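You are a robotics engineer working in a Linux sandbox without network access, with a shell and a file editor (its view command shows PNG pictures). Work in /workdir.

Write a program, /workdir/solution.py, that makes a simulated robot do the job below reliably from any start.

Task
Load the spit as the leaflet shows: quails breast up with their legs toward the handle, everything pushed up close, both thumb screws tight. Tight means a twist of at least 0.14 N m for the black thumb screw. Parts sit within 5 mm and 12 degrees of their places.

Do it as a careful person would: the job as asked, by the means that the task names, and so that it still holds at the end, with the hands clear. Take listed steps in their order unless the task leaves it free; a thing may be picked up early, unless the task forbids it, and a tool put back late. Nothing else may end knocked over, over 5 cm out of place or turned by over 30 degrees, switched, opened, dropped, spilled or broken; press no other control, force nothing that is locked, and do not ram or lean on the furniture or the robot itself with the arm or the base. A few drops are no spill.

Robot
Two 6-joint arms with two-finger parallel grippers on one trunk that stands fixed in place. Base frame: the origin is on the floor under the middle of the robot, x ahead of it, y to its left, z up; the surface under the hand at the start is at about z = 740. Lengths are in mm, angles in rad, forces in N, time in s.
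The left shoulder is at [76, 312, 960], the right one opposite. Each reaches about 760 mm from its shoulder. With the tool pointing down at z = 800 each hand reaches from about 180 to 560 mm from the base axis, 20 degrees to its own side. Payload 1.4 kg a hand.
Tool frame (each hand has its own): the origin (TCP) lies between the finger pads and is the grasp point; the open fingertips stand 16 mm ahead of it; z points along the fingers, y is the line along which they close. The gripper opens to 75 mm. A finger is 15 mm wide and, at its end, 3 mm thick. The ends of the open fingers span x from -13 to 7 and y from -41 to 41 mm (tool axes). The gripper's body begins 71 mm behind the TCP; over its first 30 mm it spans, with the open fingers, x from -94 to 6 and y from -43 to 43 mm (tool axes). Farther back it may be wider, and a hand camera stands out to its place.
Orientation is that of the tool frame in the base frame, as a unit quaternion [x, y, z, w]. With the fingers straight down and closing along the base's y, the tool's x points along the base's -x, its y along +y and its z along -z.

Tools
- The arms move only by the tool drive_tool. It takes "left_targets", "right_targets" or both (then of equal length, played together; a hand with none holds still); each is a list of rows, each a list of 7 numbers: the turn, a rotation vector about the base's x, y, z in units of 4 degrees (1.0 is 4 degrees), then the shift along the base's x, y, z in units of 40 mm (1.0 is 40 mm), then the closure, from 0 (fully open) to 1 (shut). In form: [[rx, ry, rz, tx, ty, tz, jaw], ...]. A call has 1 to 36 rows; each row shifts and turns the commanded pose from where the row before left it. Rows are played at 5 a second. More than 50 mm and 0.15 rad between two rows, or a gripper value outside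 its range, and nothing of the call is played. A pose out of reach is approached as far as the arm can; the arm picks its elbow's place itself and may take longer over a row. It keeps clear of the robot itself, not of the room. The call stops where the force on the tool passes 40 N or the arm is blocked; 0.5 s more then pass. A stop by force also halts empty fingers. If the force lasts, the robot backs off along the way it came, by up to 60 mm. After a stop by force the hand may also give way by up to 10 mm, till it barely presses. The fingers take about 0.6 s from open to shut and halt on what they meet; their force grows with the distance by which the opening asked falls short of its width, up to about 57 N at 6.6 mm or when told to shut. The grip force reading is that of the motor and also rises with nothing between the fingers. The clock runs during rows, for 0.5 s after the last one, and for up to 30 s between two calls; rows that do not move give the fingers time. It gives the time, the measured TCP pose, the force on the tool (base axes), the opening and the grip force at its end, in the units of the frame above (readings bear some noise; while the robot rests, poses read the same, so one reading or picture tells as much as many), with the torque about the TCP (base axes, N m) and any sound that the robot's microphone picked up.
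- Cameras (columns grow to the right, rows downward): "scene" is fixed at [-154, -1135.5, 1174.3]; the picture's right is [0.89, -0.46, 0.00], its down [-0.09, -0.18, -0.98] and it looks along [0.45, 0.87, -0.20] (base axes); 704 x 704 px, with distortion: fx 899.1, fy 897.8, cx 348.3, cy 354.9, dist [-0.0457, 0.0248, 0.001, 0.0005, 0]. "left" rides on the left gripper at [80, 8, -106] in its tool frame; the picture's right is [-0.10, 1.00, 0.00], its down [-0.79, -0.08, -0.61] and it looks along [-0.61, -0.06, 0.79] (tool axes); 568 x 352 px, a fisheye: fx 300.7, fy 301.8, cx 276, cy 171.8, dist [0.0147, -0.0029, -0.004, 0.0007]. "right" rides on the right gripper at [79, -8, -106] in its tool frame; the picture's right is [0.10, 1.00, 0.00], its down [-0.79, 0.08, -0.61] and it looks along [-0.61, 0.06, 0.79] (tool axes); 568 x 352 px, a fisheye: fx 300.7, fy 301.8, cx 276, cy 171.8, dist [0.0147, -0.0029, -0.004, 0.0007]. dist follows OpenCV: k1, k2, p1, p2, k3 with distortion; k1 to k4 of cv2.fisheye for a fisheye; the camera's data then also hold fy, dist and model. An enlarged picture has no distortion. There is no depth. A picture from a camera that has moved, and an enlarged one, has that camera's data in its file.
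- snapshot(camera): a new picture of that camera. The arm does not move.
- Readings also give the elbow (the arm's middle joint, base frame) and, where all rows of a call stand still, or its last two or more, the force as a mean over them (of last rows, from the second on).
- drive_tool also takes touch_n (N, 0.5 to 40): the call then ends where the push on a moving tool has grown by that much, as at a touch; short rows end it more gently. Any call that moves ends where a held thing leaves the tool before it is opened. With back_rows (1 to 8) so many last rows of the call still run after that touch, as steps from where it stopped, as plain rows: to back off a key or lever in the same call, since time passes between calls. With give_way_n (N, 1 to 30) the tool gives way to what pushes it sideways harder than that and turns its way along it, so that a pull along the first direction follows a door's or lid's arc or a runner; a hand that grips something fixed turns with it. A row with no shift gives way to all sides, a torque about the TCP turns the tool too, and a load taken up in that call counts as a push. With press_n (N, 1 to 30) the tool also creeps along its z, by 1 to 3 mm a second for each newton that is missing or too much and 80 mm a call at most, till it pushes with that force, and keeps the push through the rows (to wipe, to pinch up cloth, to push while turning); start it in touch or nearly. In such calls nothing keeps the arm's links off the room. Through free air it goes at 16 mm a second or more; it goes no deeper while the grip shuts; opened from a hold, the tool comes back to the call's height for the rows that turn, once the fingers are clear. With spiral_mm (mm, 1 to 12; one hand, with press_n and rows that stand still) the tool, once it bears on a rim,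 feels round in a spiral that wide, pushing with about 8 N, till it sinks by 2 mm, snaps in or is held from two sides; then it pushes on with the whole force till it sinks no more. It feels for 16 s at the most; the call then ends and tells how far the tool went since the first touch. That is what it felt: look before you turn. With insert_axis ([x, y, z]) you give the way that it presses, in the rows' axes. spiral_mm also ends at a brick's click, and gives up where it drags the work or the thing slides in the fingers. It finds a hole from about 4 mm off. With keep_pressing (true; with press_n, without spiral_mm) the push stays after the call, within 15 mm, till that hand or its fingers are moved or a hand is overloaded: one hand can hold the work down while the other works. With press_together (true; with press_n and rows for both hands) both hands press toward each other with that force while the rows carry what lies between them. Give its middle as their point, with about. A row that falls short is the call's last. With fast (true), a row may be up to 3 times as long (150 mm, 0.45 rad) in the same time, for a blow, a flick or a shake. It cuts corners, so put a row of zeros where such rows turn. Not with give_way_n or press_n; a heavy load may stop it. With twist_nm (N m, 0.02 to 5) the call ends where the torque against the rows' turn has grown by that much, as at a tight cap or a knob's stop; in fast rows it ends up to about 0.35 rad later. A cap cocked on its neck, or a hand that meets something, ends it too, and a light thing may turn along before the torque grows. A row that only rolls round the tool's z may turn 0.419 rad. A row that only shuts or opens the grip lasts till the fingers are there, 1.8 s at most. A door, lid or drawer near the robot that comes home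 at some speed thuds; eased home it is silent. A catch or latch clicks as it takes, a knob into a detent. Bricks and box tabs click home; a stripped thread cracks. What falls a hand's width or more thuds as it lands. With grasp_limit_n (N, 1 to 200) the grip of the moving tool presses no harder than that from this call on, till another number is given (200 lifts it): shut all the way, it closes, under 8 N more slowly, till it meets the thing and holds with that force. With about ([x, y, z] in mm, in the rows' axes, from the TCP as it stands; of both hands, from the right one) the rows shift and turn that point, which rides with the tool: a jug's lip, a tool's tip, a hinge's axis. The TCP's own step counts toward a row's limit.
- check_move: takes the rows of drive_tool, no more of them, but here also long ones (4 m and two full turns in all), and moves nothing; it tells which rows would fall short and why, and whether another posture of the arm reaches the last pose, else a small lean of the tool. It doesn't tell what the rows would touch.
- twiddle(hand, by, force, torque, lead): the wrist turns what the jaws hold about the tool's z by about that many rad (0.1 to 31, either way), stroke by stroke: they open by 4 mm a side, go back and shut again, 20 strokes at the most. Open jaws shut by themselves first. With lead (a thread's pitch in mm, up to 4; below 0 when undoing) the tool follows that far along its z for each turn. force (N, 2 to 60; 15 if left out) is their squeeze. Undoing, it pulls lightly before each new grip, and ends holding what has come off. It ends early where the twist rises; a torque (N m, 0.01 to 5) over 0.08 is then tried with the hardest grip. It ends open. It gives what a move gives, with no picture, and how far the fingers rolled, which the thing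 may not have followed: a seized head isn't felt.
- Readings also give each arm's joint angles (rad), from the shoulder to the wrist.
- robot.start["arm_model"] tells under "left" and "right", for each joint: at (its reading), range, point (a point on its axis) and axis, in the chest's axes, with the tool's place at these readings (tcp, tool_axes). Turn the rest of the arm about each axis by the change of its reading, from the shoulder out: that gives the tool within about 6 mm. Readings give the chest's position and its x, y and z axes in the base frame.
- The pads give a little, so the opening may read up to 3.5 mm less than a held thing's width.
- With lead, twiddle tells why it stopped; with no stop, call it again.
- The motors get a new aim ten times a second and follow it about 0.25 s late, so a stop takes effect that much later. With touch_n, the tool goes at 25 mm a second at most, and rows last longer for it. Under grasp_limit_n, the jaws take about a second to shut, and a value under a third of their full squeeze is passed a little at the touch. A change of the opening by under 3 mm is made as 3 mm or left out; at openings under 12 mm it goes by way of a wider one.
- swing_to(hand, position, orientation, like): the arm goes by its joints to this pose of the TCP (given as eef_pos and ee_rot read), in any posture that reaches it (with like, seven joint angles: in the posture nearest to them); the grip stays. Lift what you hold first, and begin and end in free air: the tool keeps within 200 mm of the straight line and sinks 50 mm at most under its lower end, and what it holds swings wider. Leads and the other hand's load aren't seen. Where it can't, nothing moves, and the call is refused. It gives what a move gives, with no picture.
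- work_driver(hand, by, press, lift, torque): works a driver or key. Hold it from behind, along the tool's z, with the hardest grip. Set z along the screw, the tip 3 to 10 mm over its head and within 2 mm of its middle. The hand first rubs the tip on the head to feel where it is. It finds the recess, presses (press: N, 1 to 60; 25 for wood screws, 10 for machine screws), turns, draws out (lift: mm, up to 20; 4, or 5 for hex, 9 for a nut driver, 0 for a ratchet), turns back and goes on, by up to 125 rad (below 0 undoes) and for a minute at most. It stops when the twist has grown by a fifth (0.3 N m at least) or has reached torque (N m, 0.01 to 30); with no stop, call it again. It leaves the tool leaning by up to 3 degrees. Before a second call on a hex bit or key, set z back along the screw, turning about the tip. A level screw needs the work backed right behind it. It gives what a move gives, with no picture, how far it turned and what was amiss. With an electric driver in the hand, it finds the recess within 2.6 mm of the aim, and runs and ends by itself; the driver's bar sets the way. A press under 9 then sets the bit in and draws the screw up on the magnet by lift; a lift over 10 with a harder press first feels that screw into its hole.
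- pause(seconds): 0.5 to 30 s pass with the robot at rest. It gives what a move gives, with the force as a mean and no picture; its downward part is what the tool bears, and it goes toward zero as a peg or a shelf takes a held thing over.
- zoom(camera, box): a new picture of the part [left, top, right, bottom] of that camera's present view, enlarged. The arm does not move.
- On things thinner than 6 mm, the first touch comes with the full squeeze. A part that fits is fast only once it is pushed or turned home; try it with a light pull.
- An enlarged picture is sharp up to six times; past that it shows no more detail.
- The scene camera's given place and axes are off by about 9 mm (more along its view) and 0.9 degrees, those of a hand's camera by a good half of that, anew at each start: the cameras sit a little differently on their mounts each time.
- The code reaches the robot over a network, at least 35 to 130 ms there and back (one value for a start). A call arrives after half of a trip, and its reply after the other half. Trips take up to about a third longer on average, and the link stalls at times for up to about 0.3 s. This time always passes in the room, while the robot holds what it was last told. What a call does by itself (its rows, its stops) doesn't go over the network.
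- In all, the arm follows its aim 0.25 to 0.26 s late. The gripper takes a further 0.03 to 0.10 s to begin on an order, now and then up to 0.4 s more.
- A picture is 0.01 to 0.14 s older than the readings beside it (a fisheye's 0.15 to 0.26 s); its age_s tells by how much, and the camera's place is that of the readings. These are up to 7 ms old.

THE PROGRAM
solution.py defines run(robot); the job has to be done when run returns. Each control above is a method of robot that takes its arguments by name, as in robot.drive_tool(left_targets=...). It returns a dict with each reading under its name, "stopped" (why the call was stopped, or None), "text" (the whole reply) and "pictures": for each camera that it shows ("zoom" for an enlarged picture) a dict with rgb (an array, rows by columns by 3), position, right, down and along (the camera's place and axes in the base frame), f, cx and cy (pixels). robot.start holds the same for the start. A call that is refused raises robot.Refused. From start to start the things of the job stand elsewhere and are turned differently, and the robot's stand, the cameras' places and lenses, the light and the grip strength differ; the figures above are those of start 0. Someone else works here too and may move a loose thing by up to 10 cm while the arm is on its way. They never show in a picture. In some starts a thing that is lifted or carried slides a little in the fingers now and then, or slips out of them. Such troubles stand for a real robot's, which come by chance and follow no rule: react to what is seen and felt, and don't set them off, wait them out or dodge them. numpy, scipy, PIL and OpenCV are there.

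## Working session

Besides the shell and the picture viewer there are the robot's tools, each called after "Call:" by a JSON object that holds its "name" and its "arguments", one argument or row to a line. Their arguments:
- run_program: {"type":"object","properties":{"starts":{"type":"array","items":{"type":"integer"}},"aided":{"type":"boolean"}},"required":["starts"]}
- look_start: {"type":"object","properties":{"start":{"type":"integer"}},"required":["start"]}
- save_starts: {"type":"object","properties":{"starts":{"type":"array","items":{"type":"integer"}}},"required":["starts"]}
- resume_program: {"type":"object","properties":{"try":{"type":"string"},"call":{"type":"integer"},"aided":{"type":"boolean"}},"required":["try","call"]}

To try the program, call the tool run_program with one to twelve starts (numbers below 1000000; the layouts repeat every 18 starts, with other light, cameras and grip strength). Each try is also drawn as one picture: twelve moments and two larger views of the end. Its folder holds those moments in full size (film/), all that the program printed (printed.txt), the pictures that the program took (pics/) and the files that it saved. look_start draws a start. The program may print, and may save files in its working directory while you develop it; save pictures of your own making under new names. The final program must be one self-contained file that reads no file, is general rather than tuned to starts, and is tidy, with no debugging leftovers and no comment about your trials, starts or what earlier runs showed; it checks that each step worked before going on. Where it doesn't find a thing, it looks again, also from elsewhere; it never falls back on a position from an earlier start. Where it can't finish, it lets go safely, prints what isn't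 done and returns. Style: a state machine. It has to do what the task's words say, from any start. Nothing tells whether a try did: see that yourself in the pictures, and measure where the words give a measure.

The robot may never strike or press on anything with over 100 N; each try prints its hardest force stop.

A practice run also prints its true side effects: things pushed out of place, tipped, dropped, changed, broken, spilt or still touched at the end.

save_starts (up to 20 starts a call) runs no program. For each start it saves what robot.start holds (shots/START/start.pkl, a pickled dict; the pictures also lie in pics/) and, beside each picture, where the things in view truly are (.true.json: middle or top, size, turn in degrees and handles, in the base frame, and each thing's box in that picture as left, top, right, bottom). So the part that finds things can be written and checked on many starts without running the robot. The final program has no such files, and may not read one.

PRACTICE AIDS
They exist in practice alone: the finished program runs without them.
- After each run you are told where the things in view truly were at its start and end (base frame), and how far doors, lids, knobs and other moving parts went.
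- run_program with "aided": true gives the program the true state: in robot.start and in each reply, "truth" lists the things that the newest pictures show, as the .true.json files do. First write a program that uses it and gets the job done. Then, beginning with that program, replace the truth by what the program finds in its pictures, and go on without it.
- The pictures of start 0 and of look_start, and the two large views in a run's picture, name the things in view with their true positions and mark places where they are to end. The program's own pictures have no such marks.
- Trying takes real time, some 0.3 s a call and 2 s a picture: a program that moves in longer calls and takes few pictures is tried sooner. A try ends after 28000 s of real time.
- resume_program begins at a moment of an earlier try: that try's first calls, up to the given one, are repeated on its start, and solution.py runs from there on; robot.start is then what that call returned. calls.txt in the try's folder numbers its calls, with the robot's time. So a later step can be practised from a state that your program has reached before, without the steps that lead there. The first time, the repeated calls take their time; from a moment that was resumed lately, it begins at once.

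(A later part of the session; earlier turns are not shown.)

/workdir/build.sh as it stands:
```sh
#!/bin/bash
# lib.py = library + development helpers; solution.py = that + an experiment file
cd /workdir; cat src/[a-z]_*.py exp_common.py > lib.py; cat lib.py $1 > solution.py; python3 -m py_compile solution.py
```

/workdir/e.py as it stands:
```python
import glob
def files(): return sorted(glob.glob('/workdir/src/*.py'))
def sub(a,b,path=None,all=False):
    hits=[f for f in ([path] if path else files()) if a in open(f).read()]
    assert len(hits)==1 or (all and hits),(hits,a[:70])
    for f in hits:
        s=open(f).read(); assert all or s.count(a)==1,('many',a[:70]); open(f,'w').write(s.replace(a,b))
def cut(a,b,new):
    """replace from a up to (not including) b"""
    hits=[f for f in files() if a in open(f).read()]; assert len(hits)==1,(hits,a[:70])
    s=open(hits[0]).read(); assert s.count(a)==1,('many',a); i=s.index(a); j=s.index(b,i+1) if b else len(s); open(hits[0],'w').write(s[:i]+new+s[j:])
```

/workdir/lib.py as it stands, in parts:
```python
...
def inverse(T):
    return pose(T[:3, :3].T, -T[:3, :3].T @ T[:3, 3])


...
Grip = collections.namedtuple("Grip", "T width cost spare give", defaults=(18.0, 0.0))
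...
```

```bash
cd /workdir && ./S 050 23 205 262 200; echo; ./S 050 45 318 375 200; echo;  ./S 050 23 1653 1735 200 "not black"; grep -n "def knob_grip" -B2 -A40 src/g_parts.py | head -120
```

```text
 207   observe double fork 0.71 [472.5 -163.7 751.8] y-89.0 r[0.8 -0.0 1.0] d[-1.1 2.4 0.8] TRUE [474, -161, 751] y-89 t0
 208 STATE clear bearing
 215   observe screw 0.56 [636.1 152.9 753.4] y-30.2 r[0.2 0.9 1.4] d[-1.6 -1.3 1.5] TRUE [651, 148, 753] y60 t90
 215   transfer left c3.8 [-5.3 -8.4 15.2] x[-50.9 -1.6 -26.2] z[22.4 27.2 -45.2] to [400.0 80.0 752.3] x[-0.0 -57.3 0.0] z[28.7 -0.0 49.6] 0.3s
 219   last_look screw 0.62 [636.5 153.0 753.6] y-30.1 r[0.0 0.6 0.1] d[0.3 0.3 0.2] TRUE [651, 148, 753] y60 t90
 222   settle miss 2.9 r[-0.0 0.5 -0.3] d[0.4 0.4 -4.7] take
 226   settle miss 2.9 r[0.2 0.6 -0.2] d[-2.5 0.7 -0.7] take
 227 TROUBLE Trouble the fingers did not get hold of the screw ['clear', 'transfer', 'lift', 'take', 'failure']
 227 STATE recover bearing
 240   observe screw 0.66 [646.8 157.0 750.6] y-28.9 r[-0.0 0.2 1.2] d[7.1 8.9 -3.1] TRUE [660, 154, 752] y62 t90
 241 STATE clear bearing
 247   observe screw 0.86 [647.7 157.1 748.5] y-28.2 r[0.1 0.1 0.7] d[0.7 0.5 -2.1] TRUE [660, 154, 752] y62 t90
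 247   transfer left c4.1 [-6.5 2.9 18.9] x[-13.4 52.5 -18.8] z[25.2 -11.5 -50.2] to [400.0 115.0 752.3] x[0.0 57.3 0.0] z[0.0 0.0 57.3] 0.1s
 251   last_look screw 0.81 [647.5 149.3 752.5] y-28.4 r[-0.0 -0.6 -0.1] d[3.6 -6.9 4.1] TRUE [660, 154, 752] y62 t90
 259   took left screw 13.7 [-6.5 2.9 18.9] x[-13.4 52.5 -18.8] z[25.2 -11.5 -50.2]

 321   identify 3 [489.3 97.7] 2 0.59 double fork [489.5 99.0 748.9] x[22.7 -52.6 0.3] z[-0.0 0.3 57.3] TRUE [493, 97, 751] y-68 t0
 322 STATE clear bearing
 328   observe screw 0.71 [488.6 203.5 764.3] y-64.1 r[-0.0 0.7 -0.9] d[-0.5 -1.3 2.1] TRUE [499, 191, 762] y-64 t90
 328   transfer left c3.0 [-14.6 -6.7 12.0] x[-34.9 22.1 -39.6] z[45.4 17.1 -30.5] to [365.0 10.0 753.7] x[48.1 27.8 -14.2] z[-3.7 31.0 48.1] 0.0s
 333   last_look screw 0.80 [489.4 204.3 762.3] y-64.3 r[0.0 -0.1 -0.2] d[-0.4 1.1 -2.1] TRUE [499, 191, 762] y-64 t90
 338 TROUBLE Trouble the fingers did not get hold of the screw ['clear', 'transfer', 'lift', 'take', 'failure']
 338 STATE recover bearing
 351   observe screw 0.30 [491.8 192.1 765.0] y-63.9 r[0.0 2.2 0.2] d[11.7 -2.1 0.7] TRUE [500, 181, 759] y-114 t69
 352 STATE clear bearing
 358   observe screw 0.81 [491.3 190.5 763.6] y-62.3 r[2.4 -0.4 0.1] d[1.7 -0.0 -1.7] TRUE [500, 181, 759] y-114 t69
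 358   transfer left c3.7 [-17.9 -6.0 6.9] x[31.0 -31.4 36.5] z[48.2 20.2 -23.5] to [365.0 10.0 757.1] x[44.7 25.8 -24.9] z[-14.0 49.2 25.8] 0.0s
 363   last_look screw 0.83 [490.0 193.7 763.5] y-62.8 r[0.0 0.3 -0.5] d[-3.1 0.3 -1.3] TRUE [500, 181, 759] y-114 t69
 366   took left screw 23.4 [-17.9 -6.0 6.9] x[31.0 -31.4 36.5] z[48.2 20.2 -23.5]
 372   slide left 9.2/9.0 r[0.0 -0.2 -0.3] d[0.8 -0.9 0.0] 23.4
 372   let_go screw [130.0 -168.8 -66.9] x[-25.4 45.0 -24.8] z[-49.4 -13.7 25.7]

1653 STATE fetch screw
1660   observe screw 0.75 [508.8 153.1 754.9] y-4.8 r[-0.3 2.6 0.5] d[0.7 0.1 2.6] TRUE [525, 154, 753] y-95 t90
1660   transfer right c2.6 [-11.7 -4.4 13.1] x[46.1 -24.0 24.1] z[31.7 15.7 -45.1] to [435.0 -25.0 752.3] x[49.6 -28.7 0.0] z[14.3 24.8 49.6] 0.2s
1666   last_look screw 0.81 [510.5 150.6 754.1] y-5.2 r[0.0 0.3 -0.4] d[1.9 -2.4 -0.9] TRUE [525, 154, 753] y-95 t90
1670 TROUBLE Trouble the fingers did not get hold of the screw ['fetch', 'transfer', 'lift', 'take', 'failure']
1670 STATE recover screw
1683   observe screw 0.33 [519.6 149.1 755.2] y-19.3 r[-0.5 -1.2 -14.5] d[11.2 -3.1 0.0] TRUE [531, 156, 753] y-28 t90
1684 STATE clear screw
1684 STATE fetch screw
1691   observe screw 0.69 [522.0 141.6 752.2] y62.4 r[-0.1 -0.1 0.1] d[-1.7 0.5 -2.0] TRUE [531, 156, 753] y-28 t90
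1695   last_look screw 0.82 [523.6 143.4 752.4] y61.4 r[-0.1 0.9 -0.9] d[2.3 -0.6 0.1] TRUE [531, 156, 753] y-28 t90
1702   slide left 7.8/14.5 r[-0.2 -0.8 -0.1] d[3.3 -0.9 0.0] 0.0
1706   dragged screw left [513.7 140.8 777.3] x[0.0 57.3 -0.0] z[43.0 -0.0 -37.8] [-90.0 -0.8 0.0] [423.4 145.8 752.2]
1714   observe screw 0.09 [430.1 152.8 754.0] y69.4 r[0.2 -0.9 7.0] d[9.3 -2.7 1.6] TRUE [530, 157, 753] y-28 t90
1714 TROUBLE Missing the screw is not where it was 'fetch', 'transfer', 'observe']
1720   observe screw 0.67 [522.0 142.2 754.0] y62.5 r[0.0 -0.0 0.2] d[0.6 0.3 1.8] TRUE [530, 157, 753] y-28 t90
1720   transfer right c5.2 [-6.2 9.4 14.3] x[-13.2 -51.9 20.4] z[25.7 -24.3 -45.1] to [435.0 -25.0 752.3] x[28.7 -49.6 0.0] z[-43.0 -24.8 28.7] 0.2s
1726   last_look screw 0.64 [525.8 140.9 753.9] y62.8 r[-0.0 -0.3 0.3] d[0.6 -4.0 -0.1] TRUE [530, 157, 753] y-28 t90
1734 TROUBLE Trouble the fingers did not get hold of the screw ['fetch', 'transfer', 'lift', 'take', 'failure']
1734 STATE recover screw
49-
50-
51:def knob_grip(tilt):
52-    """In the screw's frame: the fingers hold the knob and lean by tilt from the screw's axis."""
53-    return grip(-EY, np.cos(tilt) * EX - np.sin(tilt) * EZ, 5, 24.5, 0.5 * tilt)
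54-
55-
56-def standing(knob, azimuth):
57-    """Pose of an upright screw whose knob grips point toward the azimuth."""
58-    back = -np.array([np.cos(azimuth), np.sin(azimuth), 0.0])
59-    return pose(np.c_[-EZ, np.cross(back, -EZ), back], knob)
60-
61-
62-def fork_holds(length, tine_places):
63-    """Across a fork's block, along it at its middle or at a corner, and on a tine."""
64-    return ([Hold((0, 0, 0), EY, False, 28, 0), Hold((0, 0, 0), EX, False, length, 0.2)] +
65-            [Hold((0, y, z), EX, False, length, 0.6) for y in (-9, 9) for z in (-7.5, 7.5)] +
66-            [Hold((x, y, 0), EX, True, 3, 2.5) for x in tine_places for y in (-10.5, 10.5)])
67-
68-
69-def resting(height, vector=(0, 0, 0)):
70-    return pose(turn(vector), height * EZ)
71-
72-
73-@functools.cache
74-def kind_of(name):
75-    middle, flips, square_turn = (0, 0, 0), (UNTURNED, HALF_TURN), np.pi / 2
76-    if name == "bearing":
77-        return Kind(BEARING, [resting(15), resting(15, np.pi / 4 * EX), resting(12, square_turn * EY)], 12, 30, 0.45,
78-                    [a @ b for a in QUARTER_ROLLS for b in flips],
79-                    [Hold(middle, EX, False, 24, 0), Hold(middle, EX, True, 30, 0.3)], corner_grips(24, False))
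80-    if name == "end fork":
81-        return Kind(END_FORK, [resting(11), resting(14, square_turn * EX), resting(14, -square_turn * EX),
82-                               resting(11, -square_turn * EY), resting(21, np.pi * EX),
83-                               pose(turn(0.42 * EY) @ turn(np.pi * EX), 22 * EZ)],
84-                    11, 40, 0.45, [UNTURNED],
85-                    fork_holds(22, (26, 36)) + [Hold((0, 0, 17), EZ, True, 14, 1.0), Hold((21, 0, 0), EY, False, 24, 1.2)],
86-                    corner_grips(22))
87-    if name == "double fork":
88-        return Kind(DOUBLE_FORK, [resting(11), resting(14, square_turn * EX)], 7, 40, 0.45,
89-                    [a @ b for a in QUARTER_ROLLS[::2] for b in flips],
90-                    fork_holds(14, (-32, -22, 22, 32)) + [Hold((x, 0, 0), EY, False, 24, 1.2) for x in (-19, 19)] +
91-                    [Hold(middle, EZ, False, 22, 0.1)],
```

```bash
cd /workdir && sed -n '1,48p;92,118p' src/g_parts.py; sed -n '1,125p' src/h_plans.py; grep -h "took .* screw\|hold of the screw" runs/04[5-9]_*/log.txt runs/050_*/log.txt | grep -v "\[-5.0 0.0 9.8\]" | cut -c6-130 | sort | awk '{print}' | head -90
```

```text
# ---------------------------------------------------------------------------
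# The parts and the ways to hold them
# ---------------------------------------------------------------------------
Grip = collections.namedtuple("Grip", "T width cost spare give", defaults=(18.0, 0.0))
Grip.__doc__ = """T: the tool's pose in the part's frame; spare: how much wider than the part the fingers open;
give: how much narrower the part gets as the fingers turn it square to them."""
Hold = collections.namedtuple("Hold", "middle axis round width cost")
Hold.__doc__ = """A place to grip: the fingers close along the axis, or across it where the place is round."""
Kind = collections.namedtuple("Kind", "shape rests half squeeze sure alike holds mounts")
Kind.__doc__ = """rests: its poses on a table, the usual one first; half: half its length on the rod; sure: the share
of its edges that tells it is there; alike: turns that leave it the same; mounts: grips for putting it on the spit."""
UNTURNED, HALF_TURN = np.eye(4), pose(turn(np.pi * EZ))
QUARTER_ROLLS = [pose(turn(k * np.pi / 2 * EX)) for k in range(4)]
SCREW_REACH, BOSS_TOP, APPROACH = 34.0, 21.0, 30.0


def grip(closing, approach, depth, width, cost=0.0, through=(0, 0, 0)):
    """The fingertips end depth mm past the point through."""
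    R = axes_from(closing, approach)
    return Grip(pose(R, through + (depth - 16) * R[:, 2]), width, cost)


def corner_grips(width, tines=True):
    """The fingers close along the rod, above it and on the robot's side of it, clear of the rod and the tines."""
    found = []
    for tilt in (0.3, 0.42, 0.54, 0.66, 0.76, 0.9, 1.05):
        approach = np.array([0, np.sin(tilt), -np.cos(tilt)])
        depth = max(5.2 * (np.sin(tilt) + np.cos(tilt)) + 0.5, tines * (10.5 * np.sin(tilt) + 2.3))
        found.append(grip(-EX, approach, -depth, width, abs(tilt - 0.5), 2 * np.cross(-EX, approach)))
    return found


def side_grips(width, depth, rolls, through, spare=18.0):
    """The fingers close across the rod; way -1 has the camera on the stand's side."""
    return [grip(turn(roll * EX) @ EY * -way, turn(roll * EX) @ turn(lean * EY) @ -EZ, depth, width,
                 min(roll, 0.8) + abs(lean) + 0.1 * way, through)._replace(spare=spare)
            for way in (1, -1) for roll in rolls for lean in (0.0, 0.3, -0.3, 0.6)]


def fingertips(name):
    """Shut fingers that push on the back of a part with their tips."""
    options = []
    for option in corner_grips(0, name != "bearing"):
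        T = backed(shifted(option.T, (kind_of(name).half + 3.2) * EX), -9 if name == "handle" else 0)
        options.append(option._replace(T=turned(T, -0.22 * T[:3, 0], apply(T, (0, 0, 16))), spare=0))
    return options
                    corner_grips(14))
    if name == "handle":
        return Kind(HANDLE, [resting(13.3), resting(13.3, np.pi / 4 * EX)], 50, 50, 0.35, QUARTER_ROLLS,
                    [Hold((x, 0, 0), EX, True, 27, abs(x) / 35) for x in (0, -20, 20, -38, 38)],
                    side_grips(27, 7, (0.0, np.pi / 4, square_turn), (8, 0, 0)))
    if name == "quail":
        sides = [resting(height, pitch * EY) @ rolled(way * roll) for way in (1, -1)
                 for height, roll, pitch in ((28, 1.08, 0), (29, 1.85, -0.17), (31, 2.55, 0))]
        return Kind(QUAIL, [resting(21.5), *sides, resting(31, np.pi * EX)], 47, 16, 0.38, [UNTURNED],
                    [Hold((-6, 0, 1), EY, False, 54, 0), Hold((-6, 0, 5), EX, True, 54, 1.0)],
                    side_grips(56, 13, (0.0, 0.2, 0.35), (-4, 0, 4)) + side_grips(56, 7, (0.42,), (-4, 0, 5), 14) +
                    side_grips(56, 13, (0.55, 0.7, 0.85), (4, 0, 4)))
    return Kind(SCREW, [resting(12.3), resting(13.8, 0.35 * EY), resting(34, square_turn * EY),
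                        resting(7, -square_turn * EY)], 0, 14, 0.45, [pose(turn(k * np.pi / 6 * EX)) for k in range(12)],
                [Hold(middle, EX, True, 24.5, 0), Hold(middle, EX, False, 14, 0.8), Hold((18, 0, 0), EX, True, 11, 0.8)],
                [knob_grip(tilt) for tilt in (0.3, 0.55, 0.8, 0.95, 1.1)])


def present_rest(name, T):
    """The rest, turned as the part is, into which it comes when it is let go at T."""
    kind = kind_of(name)
    return max((rest @ alike for rest in kind.rests for alike in kind.alike), key=lambda rest: rest[2, :3] @ T[2, :3])


def next_rests(thing):
    """How a part is to be laid: in its usual way or, if it lies upside down, first on its side."""
    rests = kind_of(thing.name).rests


# ---------------------------------------------------------------------------
# Choosing grips
# ---------------------------------------------------------------------------
Mount = collections.namedtuple("Mount", "arm grip flip")
Mount.__doc__ = """A grip in the part's frame with which an arm can put it on the spit, turned by flip."""
Lay = collections.namedtuple("Lay", "cost rest T")
Lay.__doc__ = """A pose above the origin from which a part, when it is let go, tips into a rest."""
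Take = collections.namedtuple("Take", "cost arm grip lays")
Take.__doc__ = """A grip for moving a part on the table, and the lays that it allows."""
Drag = collections.namedtuple("Drag", "cost arm tool shift")
Drag.__doc__ = """A pose of the shut fingers on top of a part, and the shift by which they draw it along the table."""


def grip_cost(world, arm, T, option, skip):
    """How awkward a grip on a thing at T is; infinite if it cannot be done."""
    tool = T @ option.T
    q = arm.reach(tool, 0.08)
    if q is None or tool[2, 2] > -0.33 or arm.reach(backed(tool, APPROACH), 0.08) is None:
        return np.inf
    opening = min(option.width + option.spare, FULL_OPENING)
    pieces = hand_at(tool, opening)
    low = min(piece.low[2] for piece in pieces) - TABLE
    pieces += [finger for width in np.arange(option.width, -1, -28) for finger in hand_at(tool, width)[:2]]
    gap = world.gap(pieces + hand_at(tool, 0)[:1], skip, 10.0) if low > 1.8 else low
    for distance in (APPROACH, APPROACH / 2):
        gap = world.gap(hand_at(backed(tool, distance), opening), skip, gap) if gap > 2.0 else gap
    if gap <= 2.0:
        return np.inf
    return (option.cost + 0.15 * norm(q - READY) + 0.2 * (10 - gap) + 0.1 * max(6 - low, 0)
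            + 1.5 * max(0.9 - q[2] + ELBOW_BEND, 0) + 2 * world.failures_near(tool))


def best_mount(world, thing, T, mounts):
    """The cheapest of the mounts by which the thing can be taken at T, after its cost."""
    options = [(grip_cost(world, mount.arm, T, mount.grip, (thing,)), mount) for mount in mounts]
    return min(options, key=lambda option: option[0], default=(np.inf, None))


def ways_to_lay(name, rests):
    kind = kind_of(name)
    angles = {"handle": (0.2,), "bearing": (0.2, 0.38), "quail": (0.3, 0.55)}.get(name, (0.25, 0.45))
    axes = {"handle": [EX], "bearing": [EY], "quail": [EX]}.get(name, [EX, EY])
    tips = [np.zeros(3)] + [way * angle * axis for way in (1, -1) for angle in angles for axis in axes]
    lays = []
    for rest, alike, tip in itertools.product(rests, kind.alike, tips):
        T = turned(rest @ alike, tip, rest[:3, 3])
        rise = np.subtract(*(apply(level, kind.shape.corners)[:, 2].min() for level in (rest, T)))
        lays.append(Lay(1.5 * norm(tip), rest, shifted(T, rise * EZ)))
    return lays


def tilt_cost(tilt):
    return np.where(tilt < 1.22, 0.3 * tilt + 0.5 * tilt ** 2, np.inf)


@functools.cache
def hand_corners(opening):
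    return np.concatenate([apply(piece.T, piece.shape.corners) for piece in hand_at(np.eye(4), opening)])


def lean_costs(heights, tool, opening, room):
    """How awkwardly a hand at a pose in a part's frame leans, for each row that gives heights above the table."""
    low = (apply(tool, hand_corners(round(opening))) @ heights[:, :3].T + heights[:, 3]).min(0)
    return np.where(low > room, tilt_cost(np.arccos(np.clip(-heights[:, :3] @ tool[:3, 2], -1, 1))), np.inf)


def fitted_grips(thing, hold, R, cost, spare=11.0):
    """Yields the grips with the tool's axes R whose pads both bear on the hold, the deepest first."""
    middle = apply(thing.T, hold.middle)
    x, y, z = ((apply(thing.T, thing.shape.points) - middle) @ R).T
    own = np.abs(y) < hold.width / 2 + 8
    for depth in (9, 6.5, 4, 2, 0, -2, -4, -6)[2 * (thing.name == "handle"):]:
        back, thick = (np.interp(depth - z, (0, 27, 49, 60), values) for values in ((-7, -34, -67, -96), (3, 8, 15, 21)))
        swept = (z < depth + 1.5) & (x < 6.5) & (x > back - 2)
        borne = y[own & (z < depth - 2.5) & (x < 3.5) & (x > back + 1)]
        if not len(borne) or min(borne.max(), -borne.min()) < (0.46 * hold.width - 0.4 if hold.round else 0.4 * hold.width):
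            return
        width, centre = np.ptp(y[swept & own]), (y[swept & own].max() + y[swept & own].min()) / 2
        tool = pose(R, middle + R @ (-2, centre, depth - 16))
        if width < min(FULL_OPENING - spare, hold.width + 4 if hold.round else np.inf) \
                and (np.abs(y - centre) - thick > (width + spare) / 2 + 2)[swept & ~own].all() \
                and apply(tool, hand_corners(round(width + spare)))[:, 2].min() > TABLE + 2.5:
            yield Grip(inverse(thing.T) @ tool, width, cost + 0.06 * max(4 - depth, 0), spare, max(width - hold.width, 0))


def downward_directions(*flatter):
    for tilt in np.r_[np.arange(8) * 0.17, flatter]:
        count = max(1, int(np.sin(tilt) * 30))
        for azimuth in np.arange(count) * 2 * np.pi / count:
            yield np.array([np.sin(tilt) * np.cos(azimuth), np.sin(tilt) * np.sin(azimuth), -np.cos(tilt)])


def ways_to_take(world, arms, thing, rests):
    """Yields grips for moving a part, good ones first, with which it can be laid in one of the rests."""
    lays, options, spins = ways_to_lay(thing.name, rests), [], np.arange(24)[:, None] * np.pi / 12
    heights, tipping = np.array([lay.T[2] for lay in lays]), np.array([lay.cost for lay in lays])
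    into, now = inverse(thing.T), thing.T[2:3] - (0, 0, 0, TABLE)
    for hold, z in itertools.product(kind_of(thing.name).holds, downward_directions()):
        axis = thing.T[:3, :3] @ hold.axis
        across = unit(np.cross(z, axis + 1e-3 * EY))
        closings = across * np.cos(spins) + np.cross(z, across) * np.sin(spins)
        askew = (np.arcsin if hold.round else np.arccos)(np.minimum(np.abs(closings @ axis), 1))
        for k in np.flatnonzero(askew < (0.45 if hold.round or thing.name == "quail" else 0.8)):
            tool = pose(np.c_[np.cross(closings[k], z), closings[k], z], apply(thing.T, hold.middle) - 16 * z)
            leans = lean_costs(np.r_[now, heights], into @ tool, hold.width + 11, -3.0)
            lean = max(leans[0], (leans[1:] + tipping).min())
            options.append((hold.cost + 2.5 * askew[k] + 0.5 * abs(closings[k, 2]) + lean, hold, tool))
    for cost, hold, tool in sorted((option for option in options if np.isfinite(option[0])), key=lambda option: option[0]):
        able = [arm for arm in arms if arm.reach(tool, 0.06) is not None]
        for option in fitted_grips(thing, hold, tool[:3, :3], cost) if able else ():
            costs = lean_costs(heights, option.T, option.width + option.spare, 2.5) + tipping
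            fitting = [lays[k] for k in np.argsort(costs)[:4] if np.isfinite(costs[k])]
            if fitting:
                takes = [Take(grip_cost(world, arm, thing.T, option, (thing,)), arm, option, fitting) for arm in able]
                yield from (take for take in takes if np.isfinite(take.cost))
                break


def best_takes(world, arms, thing, rests):
    return sorted(itertools.islice(ways_to_take(world, arms, thing, rests), 24), key=lambda take: take.cost)[:8]


def takes_in_the_open(arms, thing):
  took left screw 10.0 [21.2 3.9 5.3] x[-56.4 5.9 8.0] z[-9.9 -33.6 -45.3]
  took left screw 13.7 [-6.5 2.9 18.9] x[-13.4 52.5 -18.8] z[25.2 -11.5 -50.2]
  took left screw 22.8 [6.1 4.2 16.5] x[51.5 -6.2 -24.4] z[-25.2 -12.5 -49.9]
  took left screw 23.1 [-3.3 6.0 14.6] x[-54.2 -7.1 -17.2] z[18.6 -20.8 -50.1]
  took left screw 23.1 [-5.1 -6.6 11.4] x[-50.0 13.9 -24.3] z[28.0 24.9 -43.4]
  took left screw 23.2 [-0.5 0.1 7.3] x[-54.0 -0.3 -19.2] z[19.2 -0.7 -54.0]
  took left screw 23.2 [-1.4 1.9 11.9] x[57.2 -0.5 -3.0] z[-3.0 -9.0 -56.5]
  took left screw 23.3 [1.7 -1.6 11.9] x[54.7 2.2 -17.0] z[-17.2 7.2 -54.2]
  took left screw 23.4 [-0.3 -0.0 7.3] x[-54.3 0.0 -18.2] z[18.2 0.2 -54.3]
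  took left screw 23.4 [-0.5 -0.3 7.3] x[-53.8 0.6 -19.7] z[19.7 1.9 -53.8]
  took left screw 23.4 [-0.5 0.3 7.3] x[-53.9 -0.8 -19.5] z[19.5 -2.1 -53.8]
  took left screw 23.4 [-1.1 0.3 9.6] x[-54.3 -0.7 -18.2] z[18.2 -1.8 -54.3]
  took left screw 23.4 [-1.9 0.0 7.0] x[57.3 -0.0 -0.6] z[-0.6 -0.4 -57.3]
  took left screw 23.4 [-17.9 -6.0 6.9] x[31.0 -31.4 36.5] z[48.2 20.2 -23.5]
  took left screw 23.4 [-2.0 -0.0 9.5] x[57.3 0.0 -0.1] z[-0.1 -0.0 -57.3]
  took left screw 23.4 [-2.0 -0.1 7.0] x[57.3 -0.0 0.2] z[0.2 0.5 -57.3]
  took left screw 23.4 [-5.0 -4.9 8.5] x[51.1 -13.0 22.5] z[26.0 25.5 -44.2]
  took left screw 23.4 [-5.0 4.9 8.5] x[51.1 13.0 22.5] z[26.0 -25.5 -44.2]
  took left screw 23.4 [-5.5 -7.4 13.2] x[-51.1 12.7 -22.6] z[25.9 25.0 -44.5]
  took left screw 23.4 [-6.4 0.0 8.9] x[46.6 0.0 33.3] z[33.3 0.0 -46.6]
  took left screw 23.4 [-6.4 0.0 8.9] x[46.6 0.0 33.3] z[33.3 0.0 -46.6]
  took left screw 23.4 [-8.3 -5.7 12.6] x[-45.2 14.5 -32.1] z[35.2 18.7 -41.1]
  took left screw 23.4 [1.7 -1.5 12.0] x[54.7 2.2 -16.9] z[-17.0 7.0 -54.3]
  took left screw 23.4 [2.1 -0.0 7.0] x[-57.3 -0.0 1.0] z[-1.0 0.1 -57.3]
  took left screw 23.4 [2.8 0.5 9.3] x[50.3 -1.4 -27.3] z[-27.4 -2.4 -50.3]
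  took left screw 23.5 [-0.5 0.0 7.3] x[-54.0 -0.1 -19.3] z[19.3 -0.2 -54.0]
  took left screw 23.5 [-0.5 0.3 7.3] x[-53.9 -0.8 -19.5] z[19.5 -2.0 -53.8]
  took left screw 23.5 [-11.4 -0.3 11.4] x[43.7 -16.6 33.2] z[35.2 2.4 -45.1]
  took left screw 23.5 [-2.0 -0.0 7.0] x[57.3 -0.1 0.1] z[0.1 0.2 -57.3]
  took left screw 23.5 [-2.2 1.1 9.4] x[-52.0 -2.8 -24.0] z[24.1 -6.1 -51.6]
  took left screw 23.5 [-5.0 -4.9 8.5] x[51.1 -13.0 22.5] z[26.0 25.5 -44.2]
  took left screw 23.5 [-5.0 -4.9 8.5] x[51.1 -13.0 22.5] z[26.0 25.5 -44.2]
  took left screw 23.5 [-5.0 4.9 8.5] x[51.1 13.0 22.5] z[26.0 -25.5 -44.2]
  took left screw 23.5 [-9.5 -6.2 14.1] x[-45.1 14.2 -32.3] z[35.3 18.2 -41.3]
  took left screw 23.5 [0.1 0.6 12.1] x[-56.6 -0.5 -9.0] z[9.0 -2.9 -56.5]
  took left screw 23.5 [0.7 0.7 9.7] x[-56.8 -0.6 -7.5] z[7.6 -4.1 -56.7]
  took left screw 23.5 [2.0 0.0 7.0] x[-57.3 -0.0 0.1] z[-0.1 -0.0 -57.3]
  took left screw 23.5 [2.0 0.0 7.0] x[-57.3 -0.1 -0.2] z[0.2 -0.0 -57.3]
  took left screw 23.5 [2.1 -0.1 9.5] x[-57.3 -0.1 0.8] z[-0.8 0.7 -57.3]
  took left screw 23.6 [-1.1 0.8 9.6] x[-54.4 -1.6 -17.9] z[18.0 -4.7 -54.2]
  took left screw 23.6 [-1.9 -0.1 7.0] x[57.3 0.0 -0.6] z[-0.6 1.0 -57.3]
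  took left screw 23.6 [-2.8 -0.8 9.3] x[-50.4 2.3 -27.2] z[27.3 4.4 -50.2]
  took left screw 23.6 [-5.0 -4.9 8.5] x[51.1 -13.0 22.5] z[26.0 25.5 -44.2]
  took left screw 23.6 [1.3 -0.9 9.6] x[54.0 1.7 -19.1] z[-19.2 4.8 -53.8]
  took left screw 23.6 [4.3 3.1 13.1] x[51.7 -5.8 -24.1] z[-24.8 -12.0 -50.2]
  took left screw 23.7 [-5.9 -0.0 10.6] x[54.0 -0.0 19.2] z[19.2 0.2 -54.0]
  took left screw 23.7 [-6.4 0.0 8.9] x[46.6 0.0 33.3] z[33.3 0.0 -46.6]
  took left screw 23.7 [2.7 0.5 9.3] x[50.5 -1.4 -27.0] z[-27.0 -2.4 -50.5]
  took left screw 23.7 [3.1 1.7 11.7] x[-57.1 0.7 5.0] z[-5.1 -8.1 -56.5]
  took left screw 23.8 [-1.1 -0.1 9.6] x[-54.3 0.1 -18.3] z[18.3 0.3 -54.3]
  took left screw 23.8 [-2.0 0.0 7.0] x[57.3 -0.0 -0.2] z[-0.2 -0.1 -57.3]
  took left screw 23.8 [-2.7 -5.7 7.4] x[-50.7 16.3 -21.2] z[26.7 30.9 -40.2]
  took left screw 23.8 [-2.8 3.1 11.4] x[57.2 1.0 3.7] z[3.8 -14.8 -55.2]
  took left screw 23.8 [-3.5 -6.1 9.9] x[-49.7 24.7 -14.0] z[25.1 25.0 -45.0]
  took left screw 23.8 [-4.0 -0.1 11.5] x[56.4 -0.1 9.9] z[9.9 0.3 -56.4]
  took left screw 23.8 [-5.0 -4.9 8.5] x[51.1 -13.0 22.5] z[26.0 25.5 -44.2]
  took left screw 23.8 [-5.1 -0.0 8.3] x[54.0 -0.1 19.2] z[19.2 0.3 -54.0]
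  took left screw 23.8 [-6.4 4.5 7.7] x[46.6 16.7 28.9] z[33.3 -23.3 -40.4]
  took left screw 23.8 [-9.4 2.9 5.0] x[29.9 24.4 42.3] z[48.8 -15.0 -25.9]
  took left screw 23.8 [-9.4 5.0 2.9] x[29.9 42.3 24.4] z[48.8 -25.9 -15.0]
  took left screw 23.8 [0.1 -0.4 9.7] x[-56.2 0.5 -10.9] z[11.0 2.4 -56.2]
  took left screw 23.8 [2.0 -0.1 7.0] x[-57.3 -0.0 -0.2] z[0.2 0.9 -57.3]
  took left screw 23.9 [-1.3 0.1 9.6] x[-54.0 -0.3 -19.2] z[19.2 -0.6 -54.0]
  took left screw 23.9 [-2.5 1.3 9.3] x[-51.2 -3.7 -25.5] z[25.8 -7.2 -50.7]
  took left screw 23.9 [-4.3 -3.0 13.2] x[-51.6 5.4 -24.2] z[24.8 11.3 -50.4]
  took left screw 23.9 [-5.1 -0.1 8.3] x[53.9 -0.4 19.5] z[19.5 0.9 -53.9]
  took left screw 23.9 [-5.1 -2.7 10.7] x[-47.2 8.0 -31.4] z[32.4 11.7 -45.8]
  took left screw 23.9 [2.1 -0.1 7.0] x[-57.3 -0.1 1.2] z[-1.2 0.6 -57.3]
  took left screw 24.0 [-0.8 -1.0 9.6] x[56.8 0.7 -7.2] z[-7.2 5.7 -56.6]
  took left screw 24.0 [-2.0 -0.0 7.0] x[57.3 -0.1 0.0] z[0.0 0.2 -57.3]
  took left screw 24.0 [-2.0 0.0 7.0] x[57.3 -0.1 -0.2] z[-0.2 -0.0 -57.3]
  took left screw 24.0 [-3.6 -1.9 11.4] x[-51.1 4.2 -25.6] z[25.9 8.4 -50.4]
  took left screw 24.0 [4.2 3.3 13.1] x[51.7 -6.0 -23.9] z[-24.6 -12.5 -50.2]
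  took left screw 24.1 [-5.0 -4.9 8.5] x[51.1 -13.0 22.5] z[26.0 25.5 -44.2]
  took left screw 25.5 [-6.9 -4.8 13.7] x[-46.8 -2.9 -33.0] z[30.6 17.9 -45.0]
  took left screw 9.8 [18.8 3.2 6.5] x[-56.5 -4.4 -8.8] z[9.8 -25.1 -50.6]
  took right screw 23.1 [-10.1 -7.5 13.0] x[50.7 -13.2 23.1] z[26.6 25.3 -44.0]
  took right screw 23.3 [1.2 -3.6 13.6] x[55.9 3.3 -12.3] z[-12.7 14.3 -54.0]
  took right screw 23.4 [-1.9 -0.0 9.5] x[57.3 -0.0 -0.6] z[-0.6 0.1 -57.3]
  took right screw 23.4 [-7.7 0.0 7.9] x[41.1 0.0 39.9] z[39.9 0.0 -41.1]
  took right screw 23.4 [-7.7 0.0 7.9] x[41.1 0.0 39.9] z[39.9 0.0 -41.1]
  took right screw 23.5 [-6.4 0.0 8.9] x[46.6 0.0 33.3] z[33.3 0.0 -46.6]
  took right screw 23.5 [4.0 -7.1 9.0] x[50.4 16.9 -21.4] z[-27.3 31.3 -39.5]
  took right screw 23.6 [-7.7 0.0 7.9] x[41.1 0.0 39.9] z[39.9 0.0 -41.1]
  took right screw 23.8 [6.3 -2.0 10.2] x[43.4 7.2 -36.7] z[-37.4 8.3 -42.6]
  took right screw 26.8 [-8.0 -3.3 8.5] x[41.4 20.8 33.6] z[31.5 12.1 -46.3]
  took right screw 9.7 [27.3 2.1 -2.0] x[-28.1 36.6 -34.0] z[-50.0 -20.5 19.1]
  took right screw 9.8 [20.1 -0.0 7.0] x[-57.3 -0.0 0.6] z[-0.6 0.2 -57.3]
TROUBLE Missing the fingers did not get hold of the screw ['<module>', 'fetch', 'transfer', 'lift', 'take']
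TROUBLE Trouble the fingers did not get hold of the screw ['clear', 'transfer', 'lift', 'take', 'failure']
```

```bash
cd /workdir && cat > ed20.py <<'E'
from e import *
sub('''            yield Grip(inverse(thing.T) @ tool, width, cost + 0.06 * max(4 - depth, 0), spare, max(width - hold.width, 0))
''','''            shallow = 0.06 * max(4 - depth, 0) + 0.2 * max(1 - depth, 0) * (thing.name == "screw")
            yield Grip(inverse(thing.T) @ tool, width, cost + shallow, spare, max(width - hold.width, 0))
''')
E
python3 ed20.py && ./build.sh exp9.py && (timeout 500 python3 mock.py 5 9 3 > m1.txt 2>&1 & timeout 500 python3 mock.py 17 14 12 > m2.txt 2>&1; wait); tail -n 12 m1.txt m2.txt | cut -c1-220; cp -r src old/src_054
```

```text
==> m1.txt <==
   transfer end fork [569.2 187.9] -> [470. -95.] clear 4s
   transfer double fork [638.  38.] -> [ 470. -200.] clear 2s
   spike left look 0.56 z [  0.   43.  -37.8]
   spike right look 0.28 z [-16.9  41.1 -36.1]
   spike right look 0.33 z [-16.9   0.  -54.7]
   transfer end fork [472.8  23.8] -> [ 470. -165.] fetch 1s
   watch left [540. 205. 841.] az -37 el 12 d 144; az 48 el 16 d 265; gap 32
   swing left tilt 0.30 2.75
   transfer screw [616.8 367.5] -> [400.  10.] fetch 1s
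   watch left [ 540. -127.  841.] az -37 el 12 d 144; az 48 el 16 d 265; gap 32
   swing right tilt 0.70 2.55
   end None 9 2 changes 4 calls 635 rows 5933 pics 132 cpu 45 routes 156 4s

==> m2.txt <==
   spike left look -0.34 z [ 16.9  35.3 -41.9]
   transfer double fork [519. 404.] -> [575.  80.] fetch 2s
   transfer quail [455. -22.] -> [ 540. -410.] fetch 1s
   spike right look 0.28 z [-16.9  28.6 -46.7]
   transfer end fork [525.8 295.9] -> [575.  10.] fetch 1s
   transfer screw [440.2 494.9] -> [435. 150.] fetch 1s
   watch left [640. 305. 841.] az -37 el 12 d 144; az 48 el 16 d 358; gap 84
   swing left tilt 0.90 1.96
   transfer screw [458.5 102.2] -> [435. 115.] fetch 1s
   watch left [640. -27. 841.] az -37 el 12 d 144; az 48 el 16 d 265; gap 32
   swing right tilt 1.10 1.57
   end None 9 2 changes 5 calls 728 rows 6007 pics 134 cpu 38 routes 159 3s
```

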